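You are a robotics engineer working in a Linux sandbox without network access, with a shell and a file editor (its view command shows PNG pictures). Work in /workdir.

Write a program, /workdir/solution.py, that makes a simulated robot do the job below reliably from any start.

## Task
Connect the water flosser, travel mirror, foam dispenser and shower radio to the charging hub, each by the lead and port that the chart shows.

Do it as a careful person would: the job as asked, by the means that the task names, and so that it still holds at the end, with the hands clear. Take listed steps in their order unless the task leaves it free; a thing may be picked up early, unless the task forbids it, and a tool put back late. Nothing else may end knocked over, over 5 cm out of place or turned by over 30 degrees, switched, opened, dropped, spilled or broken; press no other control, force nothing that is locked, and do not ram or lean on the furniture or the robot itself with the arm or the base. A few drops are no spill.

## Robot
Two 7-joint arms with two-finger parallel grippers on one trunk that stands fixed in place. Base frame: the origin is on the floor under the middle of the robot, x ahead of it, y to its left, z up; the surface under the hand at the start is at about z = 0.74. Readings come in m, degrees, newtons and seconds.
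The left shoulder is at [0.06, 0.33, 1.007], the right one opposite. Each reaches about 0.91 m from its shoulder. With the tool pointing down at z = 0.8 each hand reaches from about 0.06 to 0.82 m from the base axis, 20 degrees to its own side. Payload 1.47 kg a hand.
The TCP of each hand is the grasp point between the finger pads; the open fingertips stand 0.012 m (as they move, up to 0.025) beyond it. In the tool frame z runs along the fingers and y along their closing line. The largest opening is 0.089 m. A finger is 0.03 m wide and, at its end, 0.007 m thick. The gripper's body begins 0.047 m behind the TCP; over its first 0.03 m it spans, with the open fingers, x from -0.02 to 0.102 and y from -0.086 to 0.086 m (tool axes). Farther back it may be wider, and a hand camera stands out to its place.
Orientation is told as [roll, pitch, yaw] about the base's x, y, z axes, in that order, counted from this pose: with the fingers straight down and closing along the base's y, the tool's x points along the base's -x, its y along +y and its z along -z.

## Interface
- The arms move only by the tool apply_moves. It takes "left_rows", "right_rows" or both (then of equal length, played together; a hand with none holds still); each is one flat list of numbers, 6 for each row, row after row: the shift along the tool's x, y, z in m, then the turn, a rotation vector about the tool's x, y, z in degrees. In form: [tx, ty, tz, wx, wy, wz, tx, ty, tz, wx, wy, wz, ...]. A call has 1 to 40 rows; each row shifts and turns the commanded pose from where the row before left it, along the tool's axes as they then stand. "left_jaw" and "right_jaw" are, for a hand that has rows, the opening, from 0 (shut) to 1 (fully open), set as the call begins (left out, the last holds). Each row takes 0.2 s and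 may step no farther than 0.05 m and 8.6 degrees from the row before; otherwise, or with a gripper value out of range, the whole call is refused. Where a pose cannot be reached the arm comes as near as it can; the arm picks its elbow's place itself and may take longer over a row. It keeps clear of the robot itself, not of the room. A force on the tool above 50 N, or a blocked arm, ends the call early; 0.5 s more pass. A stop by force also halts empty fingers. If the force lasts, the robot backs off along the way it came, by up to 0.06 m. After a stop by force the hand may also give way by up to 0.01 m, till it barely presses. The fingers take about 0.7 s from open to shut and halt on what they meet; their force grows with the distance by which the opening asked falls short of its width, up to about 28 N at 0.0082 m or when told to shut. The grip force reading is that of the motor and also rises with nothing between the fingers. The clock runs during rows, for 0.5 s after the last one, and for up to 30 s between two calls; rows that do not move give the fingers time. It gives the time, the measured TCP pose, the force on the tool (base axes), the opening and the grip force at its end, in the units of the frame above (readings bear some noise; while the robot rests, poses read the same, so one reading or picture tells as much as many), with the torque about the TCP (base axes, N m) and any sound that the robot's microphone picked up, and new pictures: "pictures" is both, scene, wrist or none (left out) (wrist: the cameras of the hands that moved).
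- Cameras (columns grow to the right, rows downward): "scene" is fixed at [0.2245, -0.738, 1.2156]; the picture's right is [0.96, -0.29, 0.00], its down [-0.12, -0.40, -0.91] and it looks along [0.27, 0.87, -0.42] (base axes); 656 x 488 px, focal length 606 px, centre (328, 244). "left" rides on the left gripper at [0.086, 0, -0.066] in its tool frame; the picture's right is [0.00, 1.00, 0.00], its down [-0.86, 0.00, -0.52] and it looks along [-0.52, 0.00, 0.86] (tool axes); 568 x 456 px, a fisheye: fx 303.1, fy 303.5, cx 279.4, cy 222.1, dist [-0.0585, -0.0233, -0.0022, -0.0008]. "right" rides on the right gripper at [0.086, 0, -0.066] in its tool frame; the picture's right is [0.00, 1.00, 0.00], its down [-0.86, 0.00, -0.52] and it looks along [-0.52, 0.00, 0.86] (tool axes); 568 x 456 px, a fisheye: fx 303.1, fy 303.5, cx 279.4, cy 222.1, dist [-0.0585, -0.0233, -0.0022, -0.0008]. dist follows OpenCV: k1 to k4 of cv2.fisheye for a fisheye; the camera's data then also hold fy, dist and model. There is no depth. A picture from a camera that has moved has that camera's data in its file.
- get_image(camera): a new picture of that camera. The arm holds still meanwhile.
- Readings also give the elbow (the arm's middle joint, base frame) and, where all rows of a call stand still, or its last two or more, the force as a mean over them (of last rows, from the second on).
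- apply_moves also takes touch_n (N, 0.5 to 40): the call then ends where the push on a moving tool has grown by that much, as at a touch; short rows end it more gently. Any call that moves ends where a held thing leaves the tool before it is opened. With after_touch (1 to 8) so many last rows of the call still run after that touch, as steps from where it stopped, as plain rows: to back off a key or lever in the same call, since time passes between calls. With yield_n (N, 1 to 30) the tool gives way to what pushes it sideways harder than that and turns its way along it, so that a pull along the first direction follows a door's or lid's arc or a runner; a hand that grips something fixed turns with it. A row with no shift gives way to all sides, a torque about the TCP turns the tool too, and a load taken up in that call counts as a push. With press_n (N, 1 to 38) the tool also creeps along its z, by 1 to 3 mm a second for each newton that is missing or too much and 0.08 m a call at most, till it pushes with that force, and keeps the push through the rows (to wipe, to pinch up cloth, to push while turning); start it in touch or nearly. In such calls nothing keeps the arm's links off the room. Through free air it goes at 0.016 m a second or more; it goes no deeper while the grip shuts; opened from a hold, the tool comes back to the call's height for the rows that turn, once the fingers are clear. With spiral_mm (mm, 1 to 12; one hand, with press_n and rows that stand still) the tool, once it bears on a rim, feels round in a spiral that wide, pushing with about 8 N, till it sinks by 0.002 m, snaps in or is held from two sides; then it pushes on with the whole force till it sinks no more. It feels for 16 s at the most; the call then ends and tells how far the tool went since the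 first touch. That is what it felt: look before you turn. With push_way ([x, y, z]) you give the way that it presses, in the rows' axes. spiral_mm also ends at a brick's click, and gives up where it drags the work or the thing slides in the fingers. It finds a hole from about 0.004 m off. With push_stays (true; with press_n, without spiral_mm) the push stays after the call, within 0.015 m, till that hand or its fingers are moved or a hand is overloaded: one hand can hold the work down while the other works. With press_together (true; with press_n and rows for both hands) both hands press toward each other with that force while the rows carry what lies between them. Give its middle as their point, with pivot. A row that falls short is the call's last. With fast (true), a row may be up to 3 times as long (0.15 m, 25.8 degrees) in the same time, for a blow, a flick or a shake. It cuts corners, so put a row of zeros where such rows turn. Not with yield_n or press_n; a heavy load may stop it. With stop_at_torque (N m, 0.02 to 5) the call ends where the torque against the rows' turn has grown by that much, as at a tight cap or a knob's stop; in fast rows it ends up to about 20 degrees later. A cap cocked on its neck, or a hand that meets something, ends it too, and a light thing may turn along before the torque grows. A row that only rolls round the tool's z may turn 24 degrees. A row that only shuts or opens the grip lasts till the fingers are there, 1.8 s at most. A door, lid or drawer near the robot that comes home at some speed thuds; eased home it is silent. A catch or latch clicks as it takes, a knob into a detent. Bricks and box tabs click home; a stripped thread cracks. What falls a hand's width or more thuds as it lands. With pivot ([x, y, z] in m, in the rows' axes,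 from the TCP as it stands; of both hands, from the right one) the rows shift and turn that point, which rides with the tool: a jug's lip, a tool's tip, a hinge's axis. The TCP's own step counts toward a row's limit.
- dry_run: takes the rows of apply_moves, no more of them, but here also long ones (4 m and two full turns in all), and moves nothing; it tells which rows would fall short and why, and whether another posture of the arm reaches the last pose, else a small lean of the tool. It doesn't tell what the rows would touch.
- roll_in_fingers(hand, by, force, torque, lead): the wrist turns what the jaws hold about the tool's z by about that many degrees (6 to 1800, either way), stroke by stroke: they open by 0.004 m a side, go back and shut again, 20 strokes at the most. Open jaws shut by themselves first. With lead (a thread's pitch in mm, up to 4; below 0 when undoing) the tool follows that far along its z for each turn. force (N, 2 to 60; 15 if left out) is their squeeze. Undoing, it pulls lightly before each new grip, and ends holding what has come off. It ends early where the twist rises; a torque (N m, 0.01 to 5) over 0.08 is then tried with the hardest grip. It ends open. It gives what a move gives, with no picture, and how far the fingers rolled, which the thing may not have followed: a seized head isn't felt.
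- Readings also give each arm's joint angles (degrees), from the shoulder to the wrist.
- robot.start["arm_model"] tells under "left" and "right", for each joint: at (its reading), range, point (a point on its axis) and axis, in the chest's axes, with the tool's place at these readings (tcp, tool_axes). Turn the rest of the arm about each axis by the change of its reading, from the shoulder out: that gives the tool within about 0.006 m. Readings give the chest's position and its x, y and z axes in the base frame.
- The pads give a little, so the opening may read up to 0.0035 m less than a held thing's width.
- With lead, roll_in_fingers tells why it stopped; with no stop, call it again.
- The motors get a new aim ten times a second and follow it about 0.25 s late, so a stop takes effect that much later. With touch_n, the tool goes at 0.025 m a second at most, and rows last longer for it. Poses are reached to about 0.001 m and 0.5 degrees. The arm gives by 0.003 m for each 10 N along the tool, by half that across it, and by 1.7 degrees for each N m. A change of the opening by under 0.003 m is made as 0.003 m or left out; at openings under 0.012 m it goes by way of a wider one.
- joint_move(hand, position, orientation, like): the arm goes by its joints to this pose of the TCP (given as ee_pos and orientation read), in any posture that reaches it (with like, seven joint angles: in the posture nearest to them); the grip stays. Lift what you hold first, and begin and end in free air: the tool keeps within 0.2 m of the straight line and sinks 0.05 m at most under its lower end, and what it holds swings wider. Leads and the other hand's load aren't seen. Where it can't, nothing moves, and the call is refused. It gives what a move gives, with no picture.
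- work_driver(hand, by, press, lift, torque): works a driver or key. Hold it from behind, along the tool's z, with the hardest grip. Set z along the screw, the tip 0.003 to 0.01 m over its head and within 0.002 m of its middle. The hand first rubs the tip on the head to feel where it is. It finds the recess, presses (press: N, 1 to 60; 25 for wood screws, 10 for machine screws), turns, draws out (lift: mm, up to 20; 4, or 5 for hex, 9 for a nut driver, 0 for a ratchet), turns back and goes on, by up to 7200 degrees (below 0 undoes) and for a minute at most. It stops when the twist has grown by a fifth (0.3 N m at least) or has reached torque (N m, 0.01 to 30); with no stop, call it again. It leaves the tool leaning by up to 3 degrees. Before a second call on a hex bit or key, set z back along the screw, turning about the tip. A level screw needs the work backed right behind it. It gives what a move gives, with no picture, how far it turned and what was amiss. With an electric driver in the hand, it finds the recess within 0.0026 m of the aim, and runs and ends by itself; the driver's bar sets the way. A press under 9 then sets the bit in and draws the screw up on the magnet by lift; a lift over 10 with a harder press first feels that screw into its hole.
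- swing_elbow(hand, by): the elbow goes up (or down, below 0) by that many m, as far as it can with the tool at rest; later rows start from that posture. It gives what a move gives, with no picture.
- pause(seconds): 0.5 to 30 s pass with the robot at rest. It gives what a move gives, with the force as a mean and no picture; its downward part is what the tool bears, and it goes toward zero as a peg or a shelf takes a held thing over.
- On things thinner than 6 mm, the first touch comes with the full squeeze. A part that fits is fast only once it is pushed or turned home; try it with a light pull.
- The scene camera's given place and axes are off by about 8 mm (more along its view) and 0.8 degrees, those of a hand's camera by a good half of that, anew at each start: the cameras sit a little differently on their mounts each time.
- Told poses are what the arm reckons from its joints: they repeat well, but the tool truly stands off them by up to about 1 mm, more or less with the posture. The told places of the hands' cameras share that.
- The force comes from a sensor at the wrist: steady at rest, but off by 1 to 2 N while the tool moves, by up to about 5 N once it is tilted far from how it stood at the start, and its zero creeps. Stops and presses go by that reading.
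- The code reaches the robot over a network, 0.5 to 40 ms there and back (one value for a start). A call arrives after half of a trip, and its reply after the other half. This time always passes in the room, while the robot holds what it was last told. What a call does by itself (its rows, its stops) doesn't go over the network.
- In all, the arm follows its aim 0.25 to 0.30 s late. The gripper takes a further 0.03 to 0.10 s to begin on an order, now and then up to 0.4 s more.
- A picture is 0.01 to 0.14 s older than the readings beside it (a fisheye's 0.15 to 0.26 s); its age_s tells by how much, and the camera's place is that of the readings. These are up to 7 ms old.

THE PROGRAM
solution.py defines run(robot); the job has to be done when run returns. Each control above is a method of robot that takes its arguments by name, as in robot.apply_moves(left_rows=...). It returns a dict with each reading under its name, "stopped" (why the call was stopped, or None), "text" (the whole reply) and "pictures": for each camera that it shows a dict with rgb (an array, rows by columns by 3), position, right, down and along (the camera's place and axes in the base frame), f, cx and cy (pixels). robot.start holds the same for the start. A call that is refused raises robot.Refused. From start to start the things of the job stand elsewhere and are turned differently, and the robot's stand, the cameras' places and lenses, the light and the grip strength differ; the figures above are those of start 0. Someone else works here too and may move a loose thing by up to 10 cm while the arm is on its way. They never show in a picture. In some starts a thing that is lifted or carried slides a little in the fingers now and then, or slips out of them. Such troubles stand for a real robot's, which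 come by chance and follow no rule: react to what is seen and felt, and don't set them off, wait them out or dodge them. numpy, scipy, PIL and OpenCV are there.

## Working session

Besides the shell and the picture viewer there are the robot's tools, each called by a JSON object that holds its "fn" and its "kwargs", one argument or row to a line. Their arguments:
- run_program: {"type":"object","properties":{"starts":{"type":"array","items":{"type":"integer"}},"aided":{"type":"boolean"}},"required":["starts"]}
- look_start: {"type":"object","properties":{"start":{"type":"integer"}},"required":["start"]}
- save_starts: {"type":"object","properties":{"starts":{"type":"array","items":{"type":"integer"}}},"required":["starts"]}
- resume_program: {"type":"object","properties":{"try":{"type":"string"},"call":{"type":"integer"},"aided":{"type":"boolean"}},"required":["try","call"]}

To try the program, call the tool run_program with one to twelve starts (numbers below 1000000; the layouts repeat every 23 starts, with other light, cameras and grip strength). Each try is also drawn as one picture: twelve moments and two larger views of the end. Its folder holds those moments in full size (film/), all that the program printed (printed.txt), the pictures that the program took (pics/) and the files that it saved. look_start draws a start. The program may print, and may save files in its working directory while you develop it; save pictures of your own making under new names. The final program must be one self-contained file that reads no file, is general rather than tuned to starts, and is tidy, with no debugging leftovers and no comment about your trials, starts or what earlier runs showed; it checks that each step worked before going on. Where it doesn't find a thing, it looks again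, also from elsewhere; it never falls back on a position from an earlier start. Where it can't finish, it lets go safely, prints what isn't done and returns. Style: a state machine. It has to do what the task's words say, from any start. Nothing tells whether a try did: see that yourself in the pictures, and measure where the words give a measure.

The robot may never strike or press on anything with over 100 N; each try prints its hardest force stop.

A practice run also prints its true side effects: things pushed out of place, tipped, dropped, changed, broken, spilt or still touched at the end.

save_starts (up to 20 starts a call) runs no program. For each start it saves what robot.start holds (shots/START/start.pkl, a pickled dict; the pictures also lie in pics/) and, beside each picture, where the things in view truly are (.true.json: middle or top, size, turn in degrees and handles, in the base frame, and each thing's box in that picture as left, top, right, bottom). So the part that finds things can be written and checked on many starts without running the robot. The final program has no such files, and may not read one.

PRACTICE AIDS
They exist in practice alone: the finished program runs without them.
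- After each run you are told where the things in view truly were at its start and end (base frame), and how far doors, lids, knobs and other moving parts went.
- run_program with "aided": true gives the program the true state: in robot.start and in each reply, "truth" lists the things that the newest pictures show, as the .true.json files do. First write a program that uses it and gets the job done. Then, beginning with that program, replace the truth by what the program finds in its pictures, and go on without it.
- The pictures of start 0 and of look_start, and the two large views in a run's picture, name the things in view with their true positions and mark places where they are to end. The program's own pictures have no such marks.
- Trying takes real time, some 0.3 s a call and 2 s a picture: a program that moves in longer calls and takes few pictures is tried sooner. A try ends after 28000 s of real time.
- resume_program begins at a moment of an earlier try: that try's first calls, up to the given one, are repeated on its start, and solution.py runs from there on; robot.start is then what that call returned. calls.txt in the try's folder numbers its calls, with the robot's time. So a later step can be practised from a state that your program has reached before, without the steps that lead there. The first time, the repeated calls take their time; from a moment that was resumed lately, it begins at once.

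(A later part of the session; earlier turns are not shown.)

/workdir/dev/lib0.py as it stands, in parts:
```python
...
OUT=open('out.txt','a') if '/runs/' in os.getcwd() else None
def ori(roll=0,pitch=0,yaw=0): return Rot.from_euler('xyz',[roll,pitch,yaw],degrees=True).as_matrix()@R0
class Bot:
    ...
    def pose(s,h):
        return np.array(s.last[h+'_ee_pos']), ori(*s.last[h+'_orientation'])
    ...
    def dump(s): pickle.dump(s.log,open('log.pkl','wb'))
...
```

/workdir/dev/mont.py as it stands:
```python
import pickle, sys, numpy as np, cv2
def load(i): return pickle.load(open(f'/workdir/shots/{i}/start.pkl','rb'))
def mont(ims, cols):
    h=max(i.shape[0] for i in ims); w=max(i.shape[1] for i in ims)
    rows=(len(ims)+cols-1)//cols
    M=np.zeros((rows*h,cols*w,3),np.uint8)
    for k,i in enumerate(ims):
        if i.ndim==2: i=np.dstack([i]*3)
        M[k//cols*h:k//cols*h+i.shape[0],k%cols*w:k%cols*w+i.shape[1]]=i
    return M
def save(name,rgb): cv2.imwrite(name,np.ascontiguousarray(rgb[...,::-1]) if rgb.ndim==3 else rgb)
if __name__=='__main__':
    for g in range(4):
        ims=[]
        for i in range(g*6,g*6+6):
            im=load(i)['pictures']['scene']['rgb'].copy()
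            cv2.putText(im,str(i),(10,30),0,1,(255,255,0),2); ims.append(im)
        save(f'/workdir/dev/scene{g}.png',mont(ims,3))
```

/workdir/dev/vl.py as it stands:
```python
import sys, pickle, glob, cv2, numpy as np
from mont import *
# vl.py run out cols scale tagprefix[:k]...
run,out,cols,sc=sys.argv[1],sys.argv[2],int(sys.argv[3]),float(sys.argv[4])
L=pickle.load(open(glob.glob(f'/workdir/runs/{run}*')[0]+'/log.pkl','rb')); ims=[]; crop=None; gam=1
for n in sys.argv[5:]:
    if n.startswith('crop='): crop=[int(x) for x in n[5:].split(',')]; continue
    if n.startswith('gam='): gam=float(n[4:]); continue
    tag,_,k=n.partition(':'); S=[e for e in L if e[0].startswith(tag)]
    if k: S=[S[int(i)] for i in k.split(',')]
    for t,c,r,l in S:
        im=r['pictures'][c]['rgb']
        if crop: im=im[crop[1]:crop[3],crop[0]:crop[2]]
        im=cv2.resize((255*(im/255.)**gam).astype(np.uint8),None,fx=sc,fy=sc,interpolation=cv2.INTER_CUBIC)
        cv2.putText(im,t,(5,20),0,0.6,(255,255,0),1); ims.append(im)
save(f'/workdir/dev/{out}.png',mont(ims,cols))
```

View /workdir/dev/out.png

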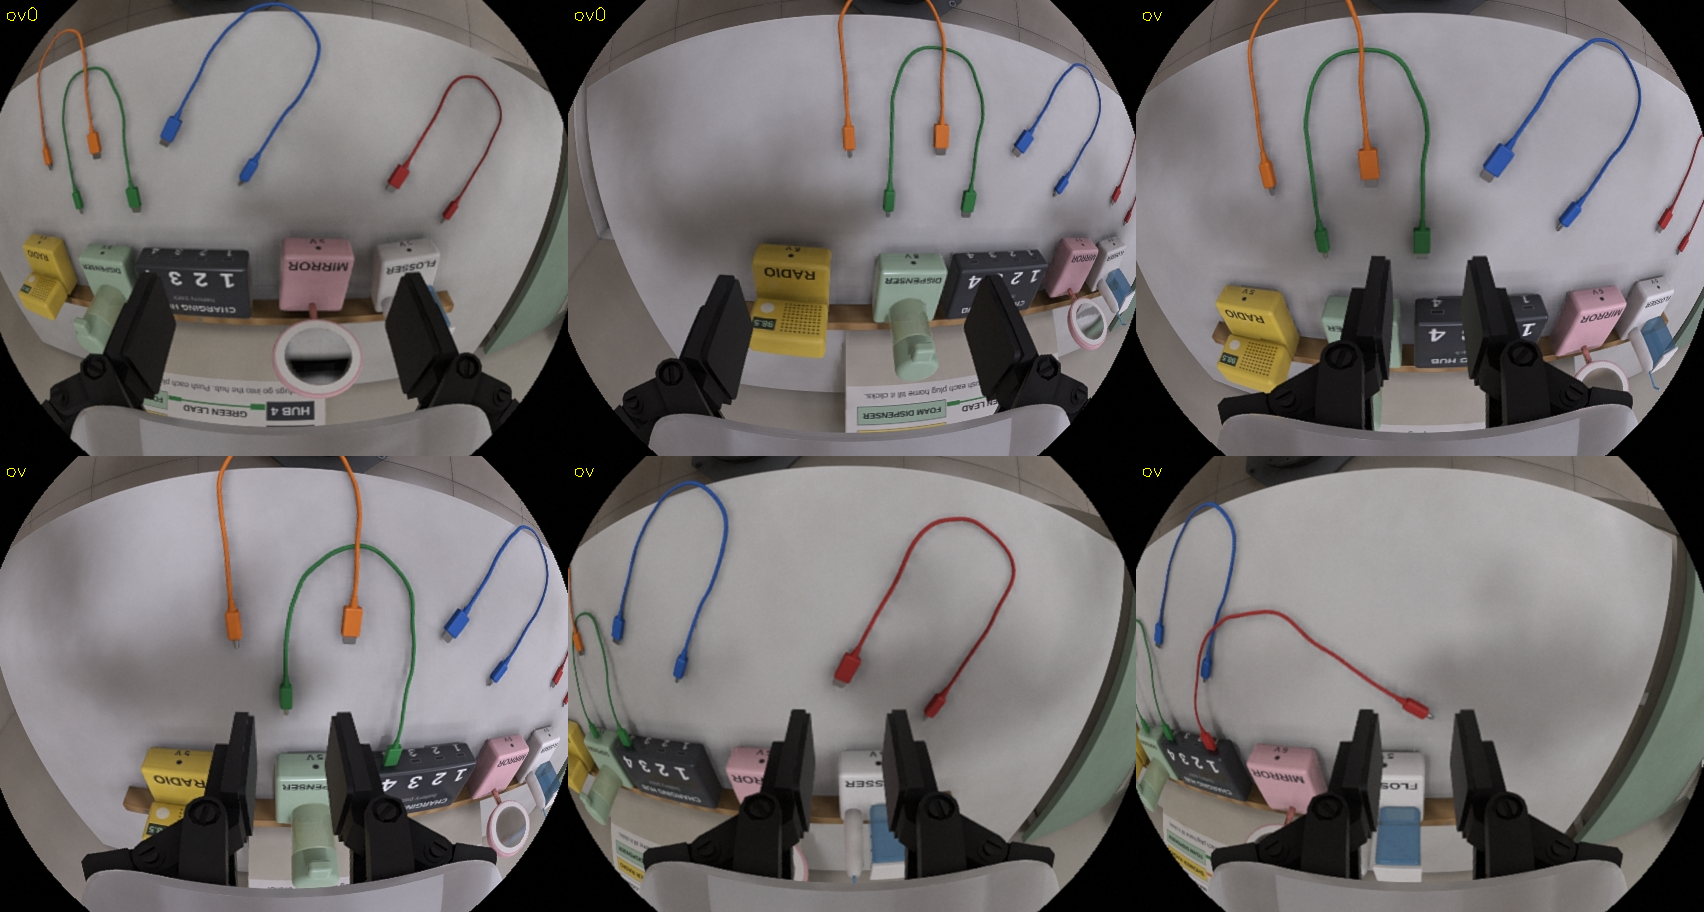

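```bash
cd /workdir/dev; python vl.py 008_start3 out 3 1 chart row 'face charging hub' 'face travel mirror' ; python vl.py 008_start3 b 3 1 'near green flat' 'grip green flat' 'lift green flat' 'carried green flat' 'front green flat' 'done green flat'
```

```text
(no output)
```

View /workdir/dev/out.png

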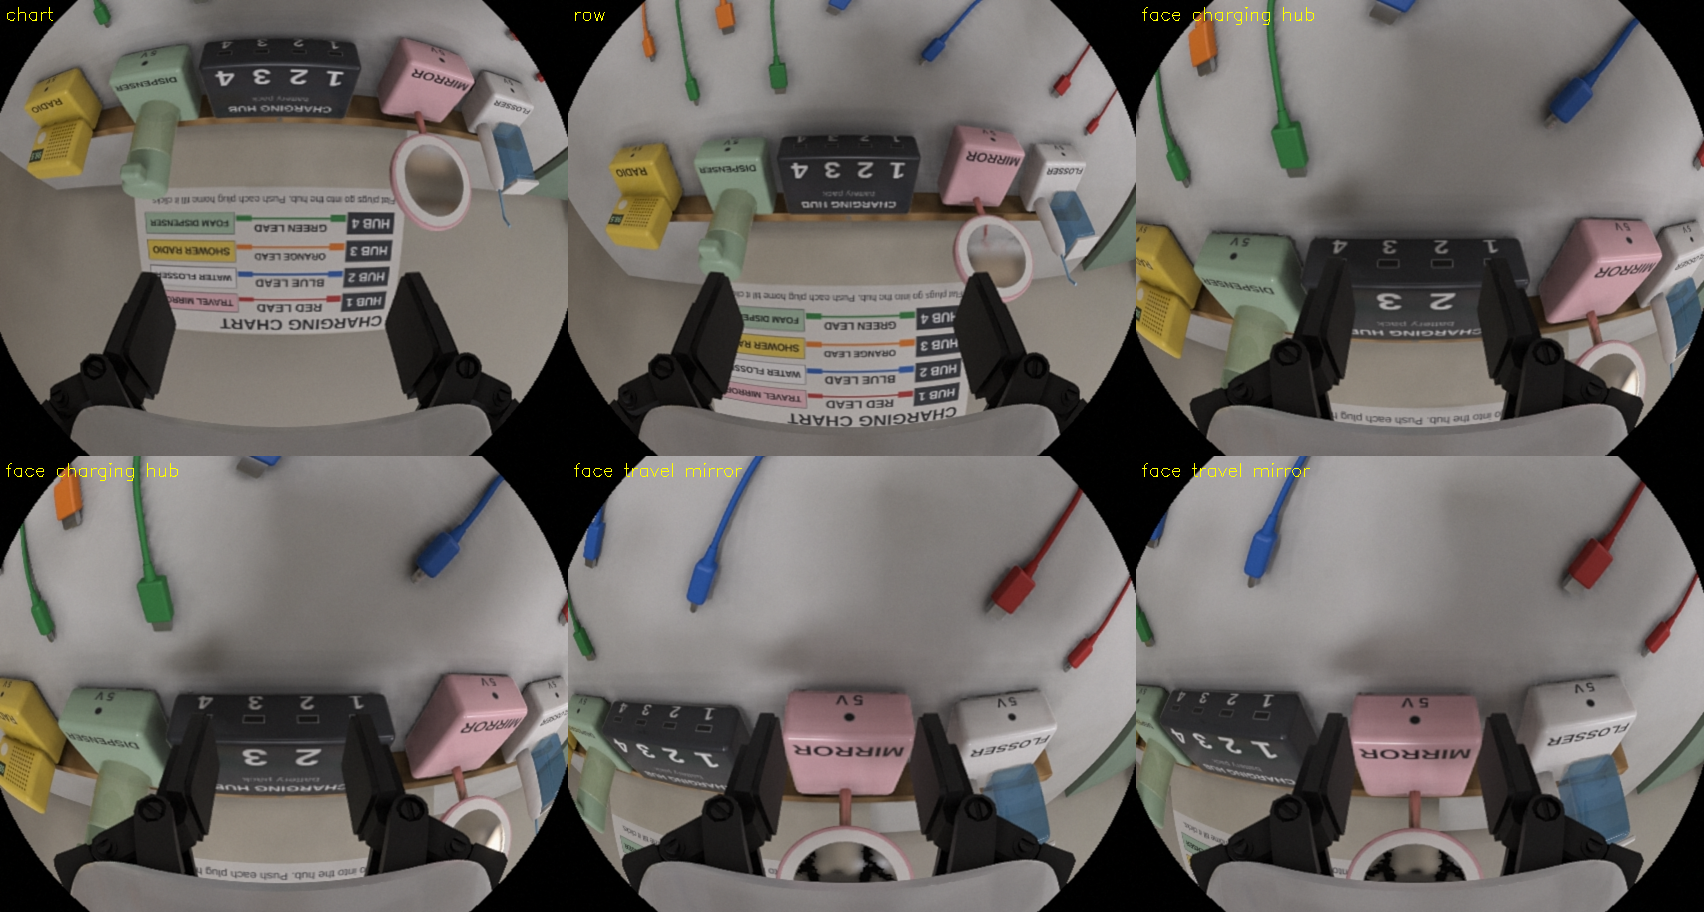

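View /workdir/dev/b.png

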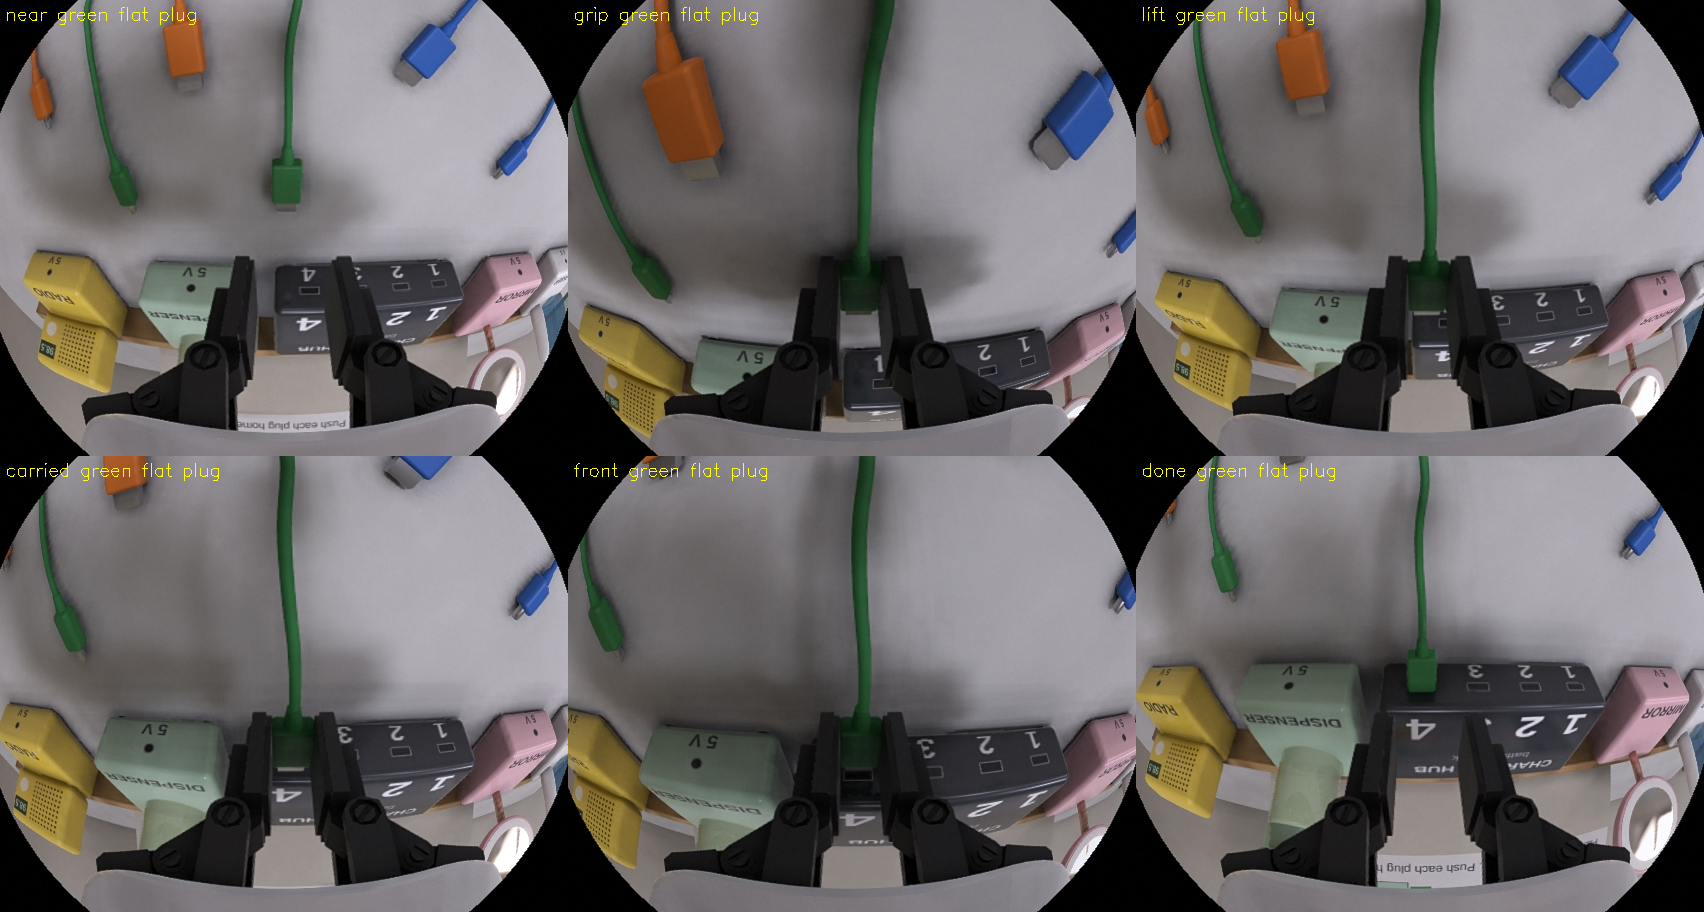

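```bash
cd /workdir/runs; for r in 008_start1 008_start3; do echo $r; grep -E "^==|^press" $r/out.txt | cut -c1-420; done; ls 008_start1 | head -20; head -5 008_start1/calls.txt; ls 008_start1/pics | head
```

```text
008_start1
== green flat plug left
press t 121.5 [0.691, -0.0011, 0.7923] [-2.2, -14.4, 0.1] F [-6.9, -3.0, 0.6] M [-0.03, 0.13, -0.09] w 0.0172 g 27.6 stop None ['the left tool went since the first touch: [0.002, -0.0008, -0.0002]']
== green round plug right
press t 155.0 [0.6967, -0.1253, 0.7926] [-1.3, -10.7, 0.3] F [-3.6, -1.0, 2.0] M [-0.03, -0.01, -0.05] w 0.0128 g 27.7 stop stopped in row 5 (right hand): it sank and bears again, or is held from two sides; the commanded pose is now the measured one ['the right tool went since the first touch: [0.0079, 0.0005, 0.0011]', 'heard: snap', 'stopped in row 5 (right hand): it sank and bears again, or is held from two sides;
== red flat plug left
press t 188.6 [0.6988, 0.1055, 0.7939] [1.3, -8.7, -0.3] F [-1.7, 0.3, 0.3] M [0.02, -0.07, 0.0] w 0.0172 g 27.9 stop stopped in row 5 (left hand): it sank and bears again, or is held from two sides; the commanded pose is now the measured one ['the left tool went since the first touch: [0.0078, -0.0005, 0.0014]', 'heard: snap', 'stopped in row 5 (left hand): it sank and bears again, or is held from two sides; the com
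== red round plug left
press t 217.5 [0.6985, 0.2112, 0.7933] [1.0, -8.9, -0.3] F [-1.9, 0.2, 0.5] M [-0.04, -0.04, -0.01] w 0.0132 g 27.5 stop stopped in row 5 (left hand): it sank and bears again, or is held from two sides; the commanded pose is now the measured one ['the left tool went since the first touch: [0.0097, -0.0002, 0.0018]', 'heard: snap', 'stopped in row 5 (left hand): it sank and bears again, or is held from two sides; the 
== orange flat plug left
press t 257.6 [0.6905, 0.0356, 0.7932] [2.2, -13.7, -0.9] F [-11.6, 2.3, -3.8] M [-0.06, 0.34, 0.06] w 0.0168 g 28.2 stop None ['the left tool went since the first touch: [0.0019, 0.0021, 0.0007]']
== orange round plug right
press t 291.4 [0.6973, -0.2639, 0.7931] [-0.8, -9.6, 0.1] F [-3.1, 0.0, 1.7] M [-0.03, -0.01, -0.02] w 0.0128 g 27.2 stop stopped in row 5 (right hand): it sank and bears again, or is held from two sides; the commanded pose is now the measured one ['the right tool went since the first touch: [0.0081, 0.0001, 0.0015]', 'heard: snap', 'stopped in row 5 (right hand): it sank and bears again, or is held from two sides; t
== blue flat plug left
press t 337.9 [0.6978, 0.0722, 0.7934] [-1.1, -12.3, 0.3] F [-0.7, -0.3, 0.1] M [0.04, -0.01, 0.0] w 0.0168 g 27.9 stop stopped in row 5 (left hand): it sank and bears again, or is held from two sides; the commanded pose is now the measured one ['the left tool went since the first touch: [0.0065, 0.0004, 0.0009]', 'heard: snap', 'stopped in row 5 (left hand): it sank and bears again, or is held from two sides; the co
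== blue round plug left
press t 365.1 [0.6974, 0.3459, 0.7932] [-0.2, -9.5, 0.2] F [-0.4, -0.1, -0.1] M [0.01, 0.0, 0.0] w 0.0128 g 28.3 stop stopped in row 5 (left hand): it sank and bears again, or is held from two sides; the commanded pose is now the measured one ['the left tool went since the first touch: [0.0091, 0.0, 0.0018]', 'heard: snap', 'stopped in row 5 (left hand): it sank and bears again, or is held from two sides; the command
008_start3
== green flat plug right
press t 99.2 [0.5985, -0.0032, 0.7929] [-1.4, -9.5, 0.2] F [-0.4, 0.2, -0.8] M [0.01, 0.04, 0.03] w 0.0166 g 27.6 stop stopped in row 5 (right hand): it sank and bears again, or is held from two sides; the commanded pose is now the measured one ['the right tool went since the first touch: [0.0095, 0.0003, 0.0014]', 'heard: snap', 'stopped in row 5 (right hand): it sank and bears again, or is held from two sides; the 
== green round plug right
press t 124.1 [0.598, -0.0915, 0.7929] [-2.0, -9.9, 0.3] F [-0.5, -0.4, -1.1] M [-0.02, -0.01, 0.0] w 0.0129 g 27.7 stop stopped in row 5 (right hand): it sank and bears again, or is held from two sides; the commanded pose is now the measured one ['the right tool went since the first touch: [0.0089, 0.0006, 0.0013]', 'heard: snap', 'stopped in row 5 (right hand): it sank and bears again, or is held from two sides; th
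== red flat plug left
press t 156.0 [0.5998, 0.1032, 0.7936] [1.1, -7.7, -0.2] F [-0.9, -0.5, -1.0] M [0.01, -0.05, 0.0] w 0.0166 g 28.0 stop stopped in row 5 (left hand): it sank and bears again, or is held from two sides; the commanded pose is now the measured one ['the left tool went since the first touch: [0.01, -0.0006, 0.0017]', 'heard: snap', 'stopped in row 5 (left hand): it sank and bears again, or is held from two sides; the com
== red round plug left
press t 197.8 [0.5923, 0.2166, 0.7915] [2.8, -14.3, -1.2] F [-10.5, -3.1, 1.6] M [-0.08, 0.18, -0.08] w 0.0129 g 28.0 stop None ['the left tool went since the first touch: [0.0026, 0.0002, 0.0003]']
== orange flat plug left
press t 238.2 [0.5916, 0.0329, 0.7978] [-1.2, -13.5, 0.3] F [-10.1, 3.8, -5.0] M [0.05, 0.34, 0.1] w 0.0166 g 27.9 stop None ['the left tool went since the first touch: [0.0028, 0.0016, 0.0052]']
== orange round plug right
press t 272.9 [0.5982, -0.25, 0.7928] [-0.1, -8.3, 0.0] F [-0.7, 0.1, -0.9] M [-0.04, -0.03, 0.01] w 0.0129 g 27.6 stop stopped in row 5 (right hand): it sank and bears again, or is held from two sides; the commanded pose is now the measured one ['the right tool went since the first touch: [0.0102, -0.0003, 0.0019]', 'heard: snap', 'stopped in row 5 (right hand): it sank and bears again, or is held from two sides; th
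== blue flat plug left
press t 305.2 [0.6008, 0.0677, 0.7944] [1.0, -5.4, -0.2] F [-1.5, -0.1, -0.3] M [0.01, -0.07, 0.01] w 0.0166 g 27.5 stop stopped in row 5 (left hand): it sank and bears again, or is held from two sides; the commanded pose is now the measured one ['the left tool went since the first touch: [0.0125, -0.0006, 0.0016]', 'heard: snap', 'stopped in row 5 (left hand): it sank and bears again, or is held from two sides; the 
== blue round plug left
press t 333.0 [0.5966, 0.3022, 0.7986] [2.2, -12.2, -1.6] F [-0.8, 0.2, -0.1] M [0.0, 0.02, 0.01] w 0.0133 g 27.8 stop stopped in row 5 (left hand): it sank and bears again, or is held from two sides; the commanded pose is now the measured one ['the left tool went since the first touch: [0.0102, -0.0054, 0.0005]', 'stopped in row 5 (left hand): it sank and bears again, or is held from two sides; the commanded pose is
== blue round plug left
ba.pkl
calls.txt
film
film.png
log.pkl
out.txt
pics
printed.txt
solution.py
1 2.8 s apply_moves
2 2.9 s get_image
3 4.7 s apply_moves
4 4.7 s get_image
5 8.1 s apply_moves
000_left.json
000_left.png
000_right.json
000_right.png
000_scene.json
000_scene.png
002_left.json
002_left.png
004_left.json
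004_left.png
```

```bash
cd /workdir/runs; ls 007_start0 006_start0; (cat 007_start0/out.txt 2>/dev/null || cat 007_start0/printed.txt) | cut -c1-200 | sed -n 1,70p
```

```text
006_start0:
calls.txt
film
film.png
log.pkl
out.txt
pics
printed.txt
solution.py

007_start0:
calls.txt
film
film.png
log.pkl
out.txt
pics
printed.txt
solution.py
push t 10.5 [0.5946, 0.0483, 0.7872] [-0.2, -14.3, 0.1] F [-13.5, -3.3, 5.3] M [-0.11, 0.18, -0.1] w 0.0 g 22.3 stop None []
      [('charging hub', [0.666, 0.042, 0.763], -3.0, 0)]
face 0.6156
down t 19.4 [0.5104, -0.028, 0.7689] [-0.2, -14.7, 30.0] F [0.0, 0.3, -0.2] M [-0.03, 0.0, 0.0] w 0.0288 g 0.1 stop None []
grip t 21.0 [0.5103, -0.028, 0.769] [-0.2, -14.7, 30.0] F [0.0, 0.2, -0.1] M [-0.02, 0.0, -0.01] w 0.0169 g 28.1 stop None []
      [('green flat plug', [0.519, -0.023, 0.745], 30.0, 90)]
      [('green flat plug', [0.519, -0.023, 0.768], 30.0, 90)]
front 0.003 0 t 25.5 [0.5749, -0.0039, 0.7923] [0.1, -14.7, -3.4] F [0.0, 0.3, -0.3] M [-0.06, 0.0, -0.02] w 0.0169 g 28.1 stop None []
  4N t 28.1 [0.5827, -0.0049, 0.7923] [0.1, -14.6, -3.3] F [-3.0, 0.6, 0.4] M [-0.08, 0.03, 0.0] w 0.0169 g 27.9 stop None []
      [('green flat plug', [0.593, -0.006, 0.768], -3.0, 90), ('charging hub', [0.668, 0.042, 0.763], -1.0, 0)]
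front 0.002 0 t 30.8 [0.5756, -0.0051, 0.7916] [0.0, -15.1, -3.3] F [0.1, 0.3, -0.1] M [-0.05, 0.02, -0.01] w 0.0169 g 27.7 stop None []
  4N t 33.4 [0.5847, -0.0054, 0.792] [0.0, -15.0, -3.2] F [-2.7, 0.6, -0.4] M [-0.03, 0.01, 0.02] w 0.0169 g 28.6 stop None []
      [('green flat plug', [0.595, -0.006, 0.767], -3.0, 90), ('charging hub', [0.669, 0.042, 0.763], -1.0, 0)]
front 0.001 0 t 36.1 [0.5748, -0.007, 0.7917] [0.0, -15.0, -3.2] F [0.1, 0.1, -0.2] M [-0.03, 0.01, 0.0] w 0.0169 g 28.2 stop None []
  4N t 38.7 [0.5859, -0.0067, 0.7912] [0.0, -14.7, -3.1] F [-3.3, 0.5, 0.5] M [-0.06, 0.04, 0.01] w 0.0169 g 27.4 stop None []
      [('green flat plug', [0.596, -0.007, 0.767], -3.0, 90), ('charging hub', [0.67, 0.042, 0.763], 0.0, 0)]
front -0.002 0 t 41.5 [0.5751, -0.0096, 0.7922] [-0.2, -15.2, -2.5] F [0.0, 0.1, -0.3] M [-0.03, 0.0, 0.0] w 0.0169 g 27.7 stop None []
  4N t 44.0 [0.5876, -0.0101, 0.7921] [-0.3, -15.1, -2.6] F [-4.2, -1.1, 1.3] M [-0.07, 0.05, -0.05] w 0.0169 g 27.7 stop None []
      [('green flat plug', [0.598, -0.011, 0.768], -3.0, 90), ('charging hub', [0.67, 0.042, 0.763], 0.0, 0)]
front 0 0.003 t 46.8 [0.5754, -0.007, 0.7942] [-0.2, -14.6, -2.6] F [0.0, 0.3, -0.1] M [-0.04, 0.01, 0.0] w 0.0169 g 28.0 stop None []
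  4N t 49.4 [0.5861, -0.0069, 0.7932] [-0.2, -14.2, -2.5] F [-4.7, -0.1, 1.1] M [-0.04, 0.09, 0.0] w 0.0169 g 27.5 stop None []
      [('green flat plug', [0.596, -0.007, 0.769], -2.0, 89), ('charging hub', [0.67, 0.042, 0.763], 0.0, 0)]
front 0 0.002 t 52.1 [0.5761, -0.0076, 0.794] [-0.3, -14.9, -3.1] F [-0.1, 0.2, -0.2] M [-0.05, -0.01, -0.01] w 0.0169 g 27.9 stop None []
  4N t 54.7 [0.586, -0.0073, 0.793] [-0.4, -14.5, -2.8] F [-4.7, -0.1, 1.0] M [-0.03, 0.1, 0.01] w 0.0169 g 27.7 stop None []
      [('green flat plug', [0.596, -0.008, 0.769], -3.0, 90), ('charging hub', [0.67, 0.042, 0.763], 0.0, 0)]
front 0 -0.002 t 57.5 [0.5745, -0.0068, 0.7901] [-0.2, -14.5, -2.9] F [0.2, 0.1, -0.4] M [-0.02, 0.01, 0.0] w 0.0169 g 27.6 stop None []
  4N t 60.0 [0.5863, -0.0073, 0.7893] [-0.3, -14.2, -2.7] F [-5.0, -0.2, 0.7] M [-0.01, 0.09, 0.02] w 0.0169 g 28.0 stop None []
      [('green flat plug', [0.596, -0.008, 0.765], -3.0, 89), ('charging hub', [0.67, 0.042, 0.763], 0.0, 0)]
front 0 -0.001 t 63.1 [0.5752, -0.0073, 0.7908] [-0.3, -14.9, -3.2] F [-0.3, -0.1, -0.1] M [-0.01, -0.04, 0.0] w 0.0169 g 28.0 stop None []
  4N t 65.7 [0.5859, -0.007, 0.7899] [-0.3, -14.6, -3.1] F [-4.8, 0.1, 0.6] M [-0.03, 0.06, 0.01] w 0.0169 g 28.7 stop None []
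      [('green flat plug', [0.596, -0.008, 0.765], -3.0, 90), ('charging hub', [0.67, 0.042, 0.763], 0.0, 0)]
front 0 0 t 68.4 [0.5749, -0.0073, 0.792] [-0.1, -15.1, -2.7] F [-0.2, -0.1, -0.3] M [0.0, -0.03, 0.01] w 0.0169 g 27.7 stop None []
  4N t 71.0 [0.5862, -0.0069, 0.7918] [-0.2, -14.7, -2.5] F [-4.8, 0.2, 0.7] M [-0.04, 0.06, 0.02] w 0.0169 g 27.9 stop None []
      [('green flat plug', [0.596, -0.008, 0.767], -2.0, 90), ('charging hub', [0.67, 0.042, 0.763], 0.0, 0)]
in0 t 74.9 [0.5758, -0.0068, 0.7914] [-0.3, -15.2, -3.0] F [-0.1, 0.0, -0.2] M [-0.02, -0.01, 0.01] w 0.0169 g 28.2 stop None []
in1 t 76.1 [0.5779, -0.0073, 0.7911] [-0.3, -15.2, -3.0] F [-0.2, -0.1, -0.2] M [-0.01, -0.04, 0.0] w 0.0169 g 27.8 stop None []
in2 t 77.3 [0.5791, -0.0065, 0.7912] [-0.3, -15.2, -3.0] F [0.1, 0.2, -0.2] M [-0.04, 0.01, 0.0] w 0.0169 g 27.9 stop None []
in3 t 78.5 [0.5801, -0.0068, 0.7912] [-0.3, -15.2, -3.0] F [0.1, 0.1, -0.1] M [-0.02, 0.02, 0.0] w 0.0169 g 28.3 stop None []
in4 t 79.6 [0.5821, -0.0076, 0.7912] [-0.3, -15.2, -3.0] F [0.0, 0.1, -0.1] M [-0.02, -0.01, 0.01] w 0.0169 g 28.3 stop None []
in5 t 80.8 [0.5835, -0.0069, 0.7912] [-0.3, -15.2, -3.0] F [-0.2, 0.2, -0.3] M [-0.04, -0.03, 0.0] w 0.0169 g 27.5 stop None []
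in6 t 82.0 [0.5846, -0.0072, 0.791] [-0.3, -15.2, -3.0] F [-0.2, 0.2, -0.3] M [-0.04, -0.03, 0.0] w 0.0169 g 27.5 stop None []
in7 t 83.2 [0.5857, -0.0074, 0.791] [-0.3, -15.1, -2.9] F [-1.9, 0.5, -0.5] M [-0.03, 0.0, 0.02] w 0.0169 g 27.5 stop None []
in8 t 84.4 [0.5858, -0.0071, 0.7908] [-0.4, -15.0, -2.9] F [-5.1, -0.5, 1.2] M [-0.05, 0.09, -0.01] w 0.0169 g 27.5 stop None []
in9 t 85.5 [0.586, -0.0067, 0.7902] [-0.5, -14.8, -2.9] F [-6.6, -0.4, 1.2] M [-0.05, 0.09, 0.0] w 0.0169 g 27.5 stop None []
in10 t 86.7 [0.5861, -0.0066, 0.7902] [-0.5, -14.6, -2.8] F [-9.9, -0.8, 1.8] M [-0.08, 0.14, -0.01] w 0.0169 g 27.2 stop None []
in11 t 87.9 [0.5862, -0.0065, 0.79] [-0.6, -14.5, -2.8] F [-11.7, -1.2, 2.2] M [-0.07, 0.16, -0.01] w 0.0169 g 27.9 stop None []
in12 t 89.1 [0.5862, -0.0063, 0.7898] [-0.6, -14.4, -2.7] F [-13.5, -1.4, 2.6] M [-0.09, 0.18, -0.02] w 0.0169 g 27.6 stop None []
in13 t 90.3 [0.5863, -0.006, 0.7896] [-0.6, -14.3, -2.7] F [-17.1, -1.9, 3.6] M [-0.09, 0.22, -0.02] w 0.0169 g 27.9 stop None []
      [('green flat plug', [0.596, -0.007, 0.765], -3.0, 90), ('charging hub', [0.67, 0.042, 0.763], 0.0, 0)]
open t 92.3 [0.5867, -0.0063, 0.7894] [-0.6, -14.2, -2.7] F [-0.2, 0.2, -0.1] M [-0.03, -0.03, 0.0] w 0.0259 g 0.0 stop None []
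lift t 94.1 [0.5838, -0.0071, 0.8405] [0.3, -15.8, -3.4] F [0.0, 0.2, 0.0] M [-0.03, 0.0, -0.01] w 0.0259 g 0.1 stop None []
      [('green flat plug', [0.593, -0.008, 0.745], 21.0, 90), ('charging hub', [0.67, 0.042, 0.763], 0.0, 0)]
push t 101.1 [0.6001, -0.1057, 0.7872] [-0.1, -14.3, 0.5] F [-11.7, 0.2, 3.6] M [-0.01, 0.16, -0.01] w 0.0 g 21.9 stop None []
      [('foam dispenser', [0.669, -0.106, 0.815], 0.0, 0)]
face 0.6211
down t 109.9 [0.5653, -0.1197, 0.7685] [0.0, -15.0, 36.9] F [0.2, 0.2, -0.2] M [-0.02, 0.01, 0.0] w 0.0288 g 0.1 stop None []
grip t 111.7 [0.5653, -0.1197, 0.7686] [0.0, -15.0, 36.9] F [0.3, 0.0, 0.3] M [0.0, -0.01, -0.01] w 0.013 g 28.3 stop None []
      [('green round plug', [0.573, -0.113, 0.746], 37.0, 90)]
      [('green round plug', [0.573, -0.113, 0.769], 37.0, 90)]
front 0.003 0 t 116.3 [0.5811, -0.1038, 0.791] [0.0, -14.9, 0.1] F [-0.1, 0.2, -0.5] M [-0.03, -0.03, -0.01] w 0.0133 g 27.6 stop None []
  4N t 118.9 [0.5868, -0.1033, 0.79] [0.0, -14.7, 0.2] F [-4.1, -0.7, 0.9] M [-0.01, 0.03, -0.01] w 0.0133 g 28.6 stop None []
      [('green round plug', [0.596, -0.103, 0.767], 0.0, 90), ('foam dispenser', [0.67, -0.106, 0.815], 0.0, 0)]
front 0.002 0 t 121.6 [0.5815, -0.1045, 0.7901] [0.0, -14.8, 0.1] F [-0.4, 0.3, -0.3] M [-0.06, -0.05, -0.01] w 0.013 g 27.9 stop None []
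  4N t 124.2 [0.5882, -0.1051, 0.7908] [-0.2, -14.8, -0.1] F [-4.5, -2.6, 3.0] M [-0.11, -0.05, -0.1] w 0.013 g 27.4 stop None []
      [('green round plug', [0.598, -0.105, 0.768], 0.0, 90), ('foam dispenser', [0.67, -0.106, 0.815], 0.0, 0)]
front 0.001 0 t 127.0 [0.5808, -0.1047, 0.7902] [-0.3, -15.3, 0.0] F [0.0, 0.2, -0.2] M [-0.04, -0.02, 0.0] w 0.013 g 28.0 stop None []
  4N t 129.6 [0.5876, -0.1052, 0.7906] [-0.4, -15.3, -0.2] F [-3.7, -1.6, 2.9] M [-0.09, -0.06, -0.07] w 0.013 g 28.4 stop None []
      [('green round plug', [0.598, -0.105, 0.768], 0.0, 90), ('foam dispenser', [0.67, -0.106, 0.815], 0.0, 0)]
front -0.002 0 t 132.3 [0.5816, -0.1078, 0.7896] [0.3, -14.9, 0.2] F [-0.1, 0.3, -0.4] M [-0.05, -0.04, -0.01] w 0.013 g 28.0 stop None []
  4N t 134.9 [0.5879, -0.1065, 0.7906] [0.3, -14.9, 0.4] F [-4.4, 1.3, 2.6] M [-0.03, -0.05, 0.02] w 0.013 g 28.3 stop None []
```

```bash
cd /workdir; cp solution.py dev/aided008.py; python - <<'E'
import pickle,numpy as np
s=pickle.load(open('shots/0/start.pkl','rb'))
for h in ('left','right'): print(h,s['arm_model'][h]['range'])
print(s.keys())
E
cat dev/lib0.py > solution.py; cat >> solution.py <<'E'
import time
def run(robot):
    b=Bot(robot); res={}
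    for h,sg in (('left',1),('right',-1)):
        r=robot.joint_move(hand=h,position=[0.38,sg*0.40,1.0],orientation=[0,-15,0],like=[-108,43,110,133,-42,71,-154]); b.last=r
        print(r['text'],file=OUT); print(r.keys(),file=OUT)
    for h,sg in (('left',1),('right',-1)):
        p,R=b.pose(h); t0=time.time()
        for x in (0.45,0.58,0.70):
            for y in (-0.2,-0.1,0,0.1,0.25,0.4,0.5):
                for yaw in (-70,-45,-20,0,30,60,100,140):
                    g=np.array([x,sg*y,0.769]); Rg=ori(0,-15,sg*yaw)
                    rows=b.rows(p,R,g+[0,0,0.07],Rg,step=1,turn=90)+b.rows(g+[0,0,0.07],Rg,g,Rg,step=1)
                    r=robot.dry_run(**{h+'_rows':[float(v) for q in rows for v in q]})
                    res[h,x,y,yaw]=r
            print(time.time()-t0,file=OUT,flush=True)
    pickle.dump(res,open('dry.pkl','wb'))
E
```

```text
left [[-175.0, 175.0], [-116.0, 118.0], [-175.0, 175.0], [-3.0, 181.0], [-175.0, 175.0], [-95.0, 178.0], [-175.0, 175.0]]
right [[-175.0, 175.0], [-116.0, 118.0], [-175.0, 175.0], [-3.0, 181.0], [-175.0, 175.0], [-95.0, 178.0], [-175.0, 175.0]]
dict_keys(['stopped', 'text', 'time', 'left_ee_pos', 'left_orientation', 'left_wrist_force', 'left_moment', 'left_gripper_width', 'left_grasp_force', 'left_joint angles', 'left_elbow', 'right_ee_pos', 'right_orientation', 'right_wrist_force', 'right_moment', 'right_gripper_width', 'right_grasp_force', 'right_joint angles', 'right_elbow', 'chest position', 'chest axes', 'pictures', 'arm_model'])
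```

{"fn": "run_program", "kwargs": {
  "starts": [0],
  "aided": true
}}

```text
start 0: the program crashed; ended at 4 s after 2 calls; force stops 0; side effects: none; picture: runs/009_start0/film.png
truly, at the start (base frame, m): blue lead middle [0.424, 0.164, 0.744]; blue flat plug middle [0.527, 0.121, 0.745], turned -98.0 degrees; blue round plug middle [0.542, 0.224, 0.746], turned -98.0 degrees; red lead middle [0.379, 0.311, 0.743]; red flat plug middle [0.471, 0.227, 0.745], turned -108.0 degrees; red round plug middle [0.503, 0.326, 0.746], turned -108.0 degrees; green lead middle [0.448, -0.125, 0.744]; green flat plug middle [0.519, -0.023, 0.745], turned -60.0 degrees; green round plug middle [0.572, -0.113, 0.746], turned -60.0 degrees; orange lead middle [0.392, -0.192, 0.743]; orange flat plug middle [0.515, -0.179, 0.745], turned -110.0 degrees; orange round plug middle [0.482, -0.279, 0.746], turned -109.0 degrees; foam dispenser middle [0.667, -0.106, 0.815], turned -87.0 degrees; shower radio middle [0.655, -0.229, 0.798], turned -101.0 degrees; charging hub middle [0.645, 0.043, 0.763], turned -94.0 degrees; travel mirror middle [0.669, 0.225, 0.835], turned -90.0 degrees
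truly, at the end (base frame, m): blue lead middle [0.424, 0.164, 0.744]; blue flat plug middle [0.527, 0.121, 0.745], turned -98.0 degrees; blue round plug middle [0.542, 0.224, 0.746], turned -98.0 degrees; red lead middle [0.379, 0.311, 0.743]; red flat plug middle [0.471, 0.227, 0.745], turned -108.0 degrees; red round plug middle [0.503, 0.326, 0.746], turned -108.0 degrees; green lead middle [0.448, -0.125, 0.744]; green flat plug middle [0.519, -0.023, 0.745], turned -60.0 degrees; green round plug middle [0.572, -0.113, 0.746], turned -60.0 degrees; orange lead middle [0.392, -0.192, 0.743]; orange flat plug middle [0.515, -0.179, 0.745], turned -110.0 degrees; orange round plug middle [0.482, -0.279, 0.746], turned -109.0 degrees; foam dispenser middle [0.667, -0.106, 0.815], turned -87.0 degrees; shower radio middle [0.655, -0.229, 0.798], turned -101.0 degrees; charging hub middle [0.645, 0.043, 0.763], turned -94.0 degrees; water flosser middle [0.664, 0.344, 0.835], turned -91.0 degrees
Traceback (most recent call last):
  File "solution.py", line 67, in run
    r=robot.joint_move(hand=h,position=[0.38,sg*0.40,1.0],orientation=[0,-15,0],like=[-108,43,110,133,-42,71,-154]); b.last=r
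Refused: it found no way there; nothing moved
```

```bash
cd /workdir; cat runs/009_start0/out.txt; cd dev; python kin.py | head -60
```

```text
time: 4.4
left_ee_pos: [0.3798, 0.4, 1.0002]
left_orientation: [-0.1, -15.2, 0.1]
left_wrist_force: [0.0, -0.5, -0.3]
left_moment: [0.08, -0.02, 0.02]
left_gripper_width: 0.0889
left_grasp_force: 0.0
left_joint angles: [-127.9, 68.9, 134.3, 147.2, -49.4, 79.5, -150.2]
left_elbow: [-0.07, 0.558, 1.1469]
right_ee_pos: [0.4423, -0.1353, 0.9971]
right_orientation: [0.0, 0.0, -0.1]
right_wrist_force: [0.1, 0.1, -0.1]
right_moment: [-0.02, 0.01, 0.0]
right_gripper_width: 0.0889
right_grasp_force: 0.0
right_joint angles: [52.9, -9.7, -24.3, 121.5, -4.3, 67.4, -149.5]
right_elbow: [0.0761, -0.3449, 1.304]
chest position: [0.0001, -0.0, 1.0071]
chest axes: [[1.0, 0.0001, -0.0001], [-0.0001, 1.0, 0.0], [0.0001, 0.0, 1.0]]
dict_keys(['stopped', 'text', 'time', 'left_ee_pos', 'left_orientation', 'left_wrist_force', 'left_moment', 'left_gripper_width', 'left_grasp_force', 'left_joint angles', 'left_elbow', 'right_ee_pos', 'right_orientation', 'right_wrist_force', 'right_moment', 'right_gripper_width', 'right_grasp_force', 'right_joint angles', 'right_elbow', 'chest position', 'chest axes', 'truth', 'pictures'])
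cal            l [0.36 0.45 1.1 ] 0 [  35  -91  -37  154  -54   69 -161] sw 97 err 0.6
cal            l [0.36 0.45 1.1 ] 0 [  35  -91  -37  154  -54   69 -161] sw 97 err 0.6
cal            r [ 0.36 -0.45  1.1 ] 0 [  33  -90  -37  155  -53   67 -162] sw 95 err 0.4
cal            r [ 0.36 -0.45  1.1 ] 0 [  33  -90  -37  155  -53   67 -162] sw 95 err 0.4
ov0            l [0.46 0.17 1.  ] 0 [  78  -14  -51  120  -12   69 -148] sw 13 err 0.5
ov0            r [ 0.46 -0.17  1.  ] 0 [  72  -12  -47  120   -9   69 -150] sw 11 err 0.3
chart          l [0.52 0.05 1.  ] 0 [ 68  -7 -30 131 -63  32 -94] sw 4 err 0.6
row            l [0.52 0.05 1.  ] 0 [  70    0  -35  117  -15   47 -136] sw -0 err 0.4
face charging  l [0.55 0.05 0.84] 0 [  61   23  -31  117    7   30 -152] sw -12 err 0.6
face charging  l [0.55 0.05 0.84] 0 [  60   23  -30  117    6   30 -152] sw -11 err 0.4
face travel mi l [0.54 0.22 0.84] 0 [  51    8  -37  137    3   22 -167] sw -5 err 0.3
face travel mi l [0.55 0.22 0.84] 0 [  30   10  -16  133   -2   22 -164] sw -3 err 0.3
face water flo l [0.54 0.34 0.84] 0 [ -41    7   39  138   -9   22 -175] sw 5 err 0.5
face water flo l [0.55 0.35 0.84] 0 [ -42   10   39  136  -14   22 -172] sw 7 err 1.0
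face foam disp r [ 0.55 -0.09  0.84] 0 [  73   24  -46  122   19   29 -165] sw -17 err 0.5
face foam disp r [ 0.56 -0.09  0.84] 0 [  58   20  -31  122    6   28 -156] sw -10 err 0.7
face shower ra r [ 0.54 -0.25  0.84] 0 [  45    8  -34  137    2   22 -171] sw -4 err 0.3
face shower ra r [ 0.56 -0.25  0.84] 0 [  21    9  -11  134   -3   22 -167] sw -2 err 0.9
ov             r [ 0.45 -0.02  0.93] 0 [  36    7    3  114    0   58 -141] sw 0 err 0.6
near green fla r [ 0.53 -0.02  0.84] 0 [  36   20   -1  118  -16   30 -132] sw -0 err 0.5
front green fl r [ 0.58 -0.    0.79] 0 [  35   34   -2  105  -15   30 -134] sw -1 err 0.5
ov             r [ 0.45 -0.13  0.93] 0 [  24   -4    3  127    0   56 -152] sw -0 err 0.8
near green rou r [ 0.53 -0.13  0.84] 2 [  23   11    1  131  -13   25 -147] sw 0 err 0.5
front green ro r [ 0.58 -0.09  0.79] 0 [  26   27   -1  117  -15   24 -141] sw -1 err 0.7
ov             l [0.45 0.32 0.93] 0 [-103   37  113  134  -37   67 -148] sw 39 err 0.4
near red flat  l [0.5  0.32 0.84] -26 [ -91   40   88  141  -59   38 -166] sw 41 err 0.8
front red flat l [0.58 0.1  0.79] 0 [ -27   43   57  114  -66   43 -111] sw 35 err 0.9
ov             l [0.45 0.39 0.93] 0 [-108   43  110  133  -42   71 -154] sw 46 err 0.3
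near red round l [0.55 0.38 0.84] 55 [-65  24  65 128 -51  44 -89] sw 22 err 0.6
front red roun l [0.58 0.22 0.79] 0 [ -46   41   61  122  -68   39 -121] sw 35 err 0.9
ov             l [ 0.45 -0.07  0.93] 0 [  -8   39   70   97  -38   72 -110] sw 38 err 0.6
near orange fl l [ 0.45 -0.07  0.84] 3 [ -3  37  60 112 -57  53 -90] sw 31 err 0.4
front orange f l [0.58 0.03 0.79] 0 [ -12   45   51  105  -62   46 -109] sw 33 err 0.8
ov             r [ 0.45 -0.17  0.93] 0 [  64   -9  -40  131   -7   56 -152] sw 7 err 0.3
near orange ro r [ 0.46 -0.16  0.84] -53 [ 60   5 -33 137 -19  39 -84] sw -3 err 0.7
front orange r r [ 0.58 -0.25  0.79] 0 [  20   20  -10  129    2   16 -170] sw -4 err 0.8
ov             l [0.45 0.05 0.93] 0 [ -75  -13  107  118   15   59 -155] sw -14 err 0.7
near blue flat l [0.44 0.05 0.84] -30 [-124   -5  160  140    1   20 -175] sw -2 err 0.7
front blue fla l [0.58 0.07 0.79] 0 [-133  -30  160  115    4   24 -152] sw -10 err 0.7
ov             l [0.45 0.15 0.93] 0 [-124    6  149  129   -4   56 -152] sw 4 err 0.5
near blue roun l [0.52 0.16 0.84] -17 [-154   -7  175  137   -1   21 -175] sw -1 err 0.8
front blue rou l [0.56 0.31 0.8 ] -2 [-171  -15  174  134   -3   15 -176] sw -2 err 1.0
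ov             l [0.53 0.3  0.88] 0 [-166   -1  170  133   -1   35 -175] sw -0 err 0.9
near blue roun l [0.6  0.28 0.84] 29 [-146  -19  153  122   -2   29 -140] sw -9 err 0.7
lost           l [0.56 0.34 0.84] 3 [-174   -9  173  135   -2   21 -175] sw -1 err 1.1
```

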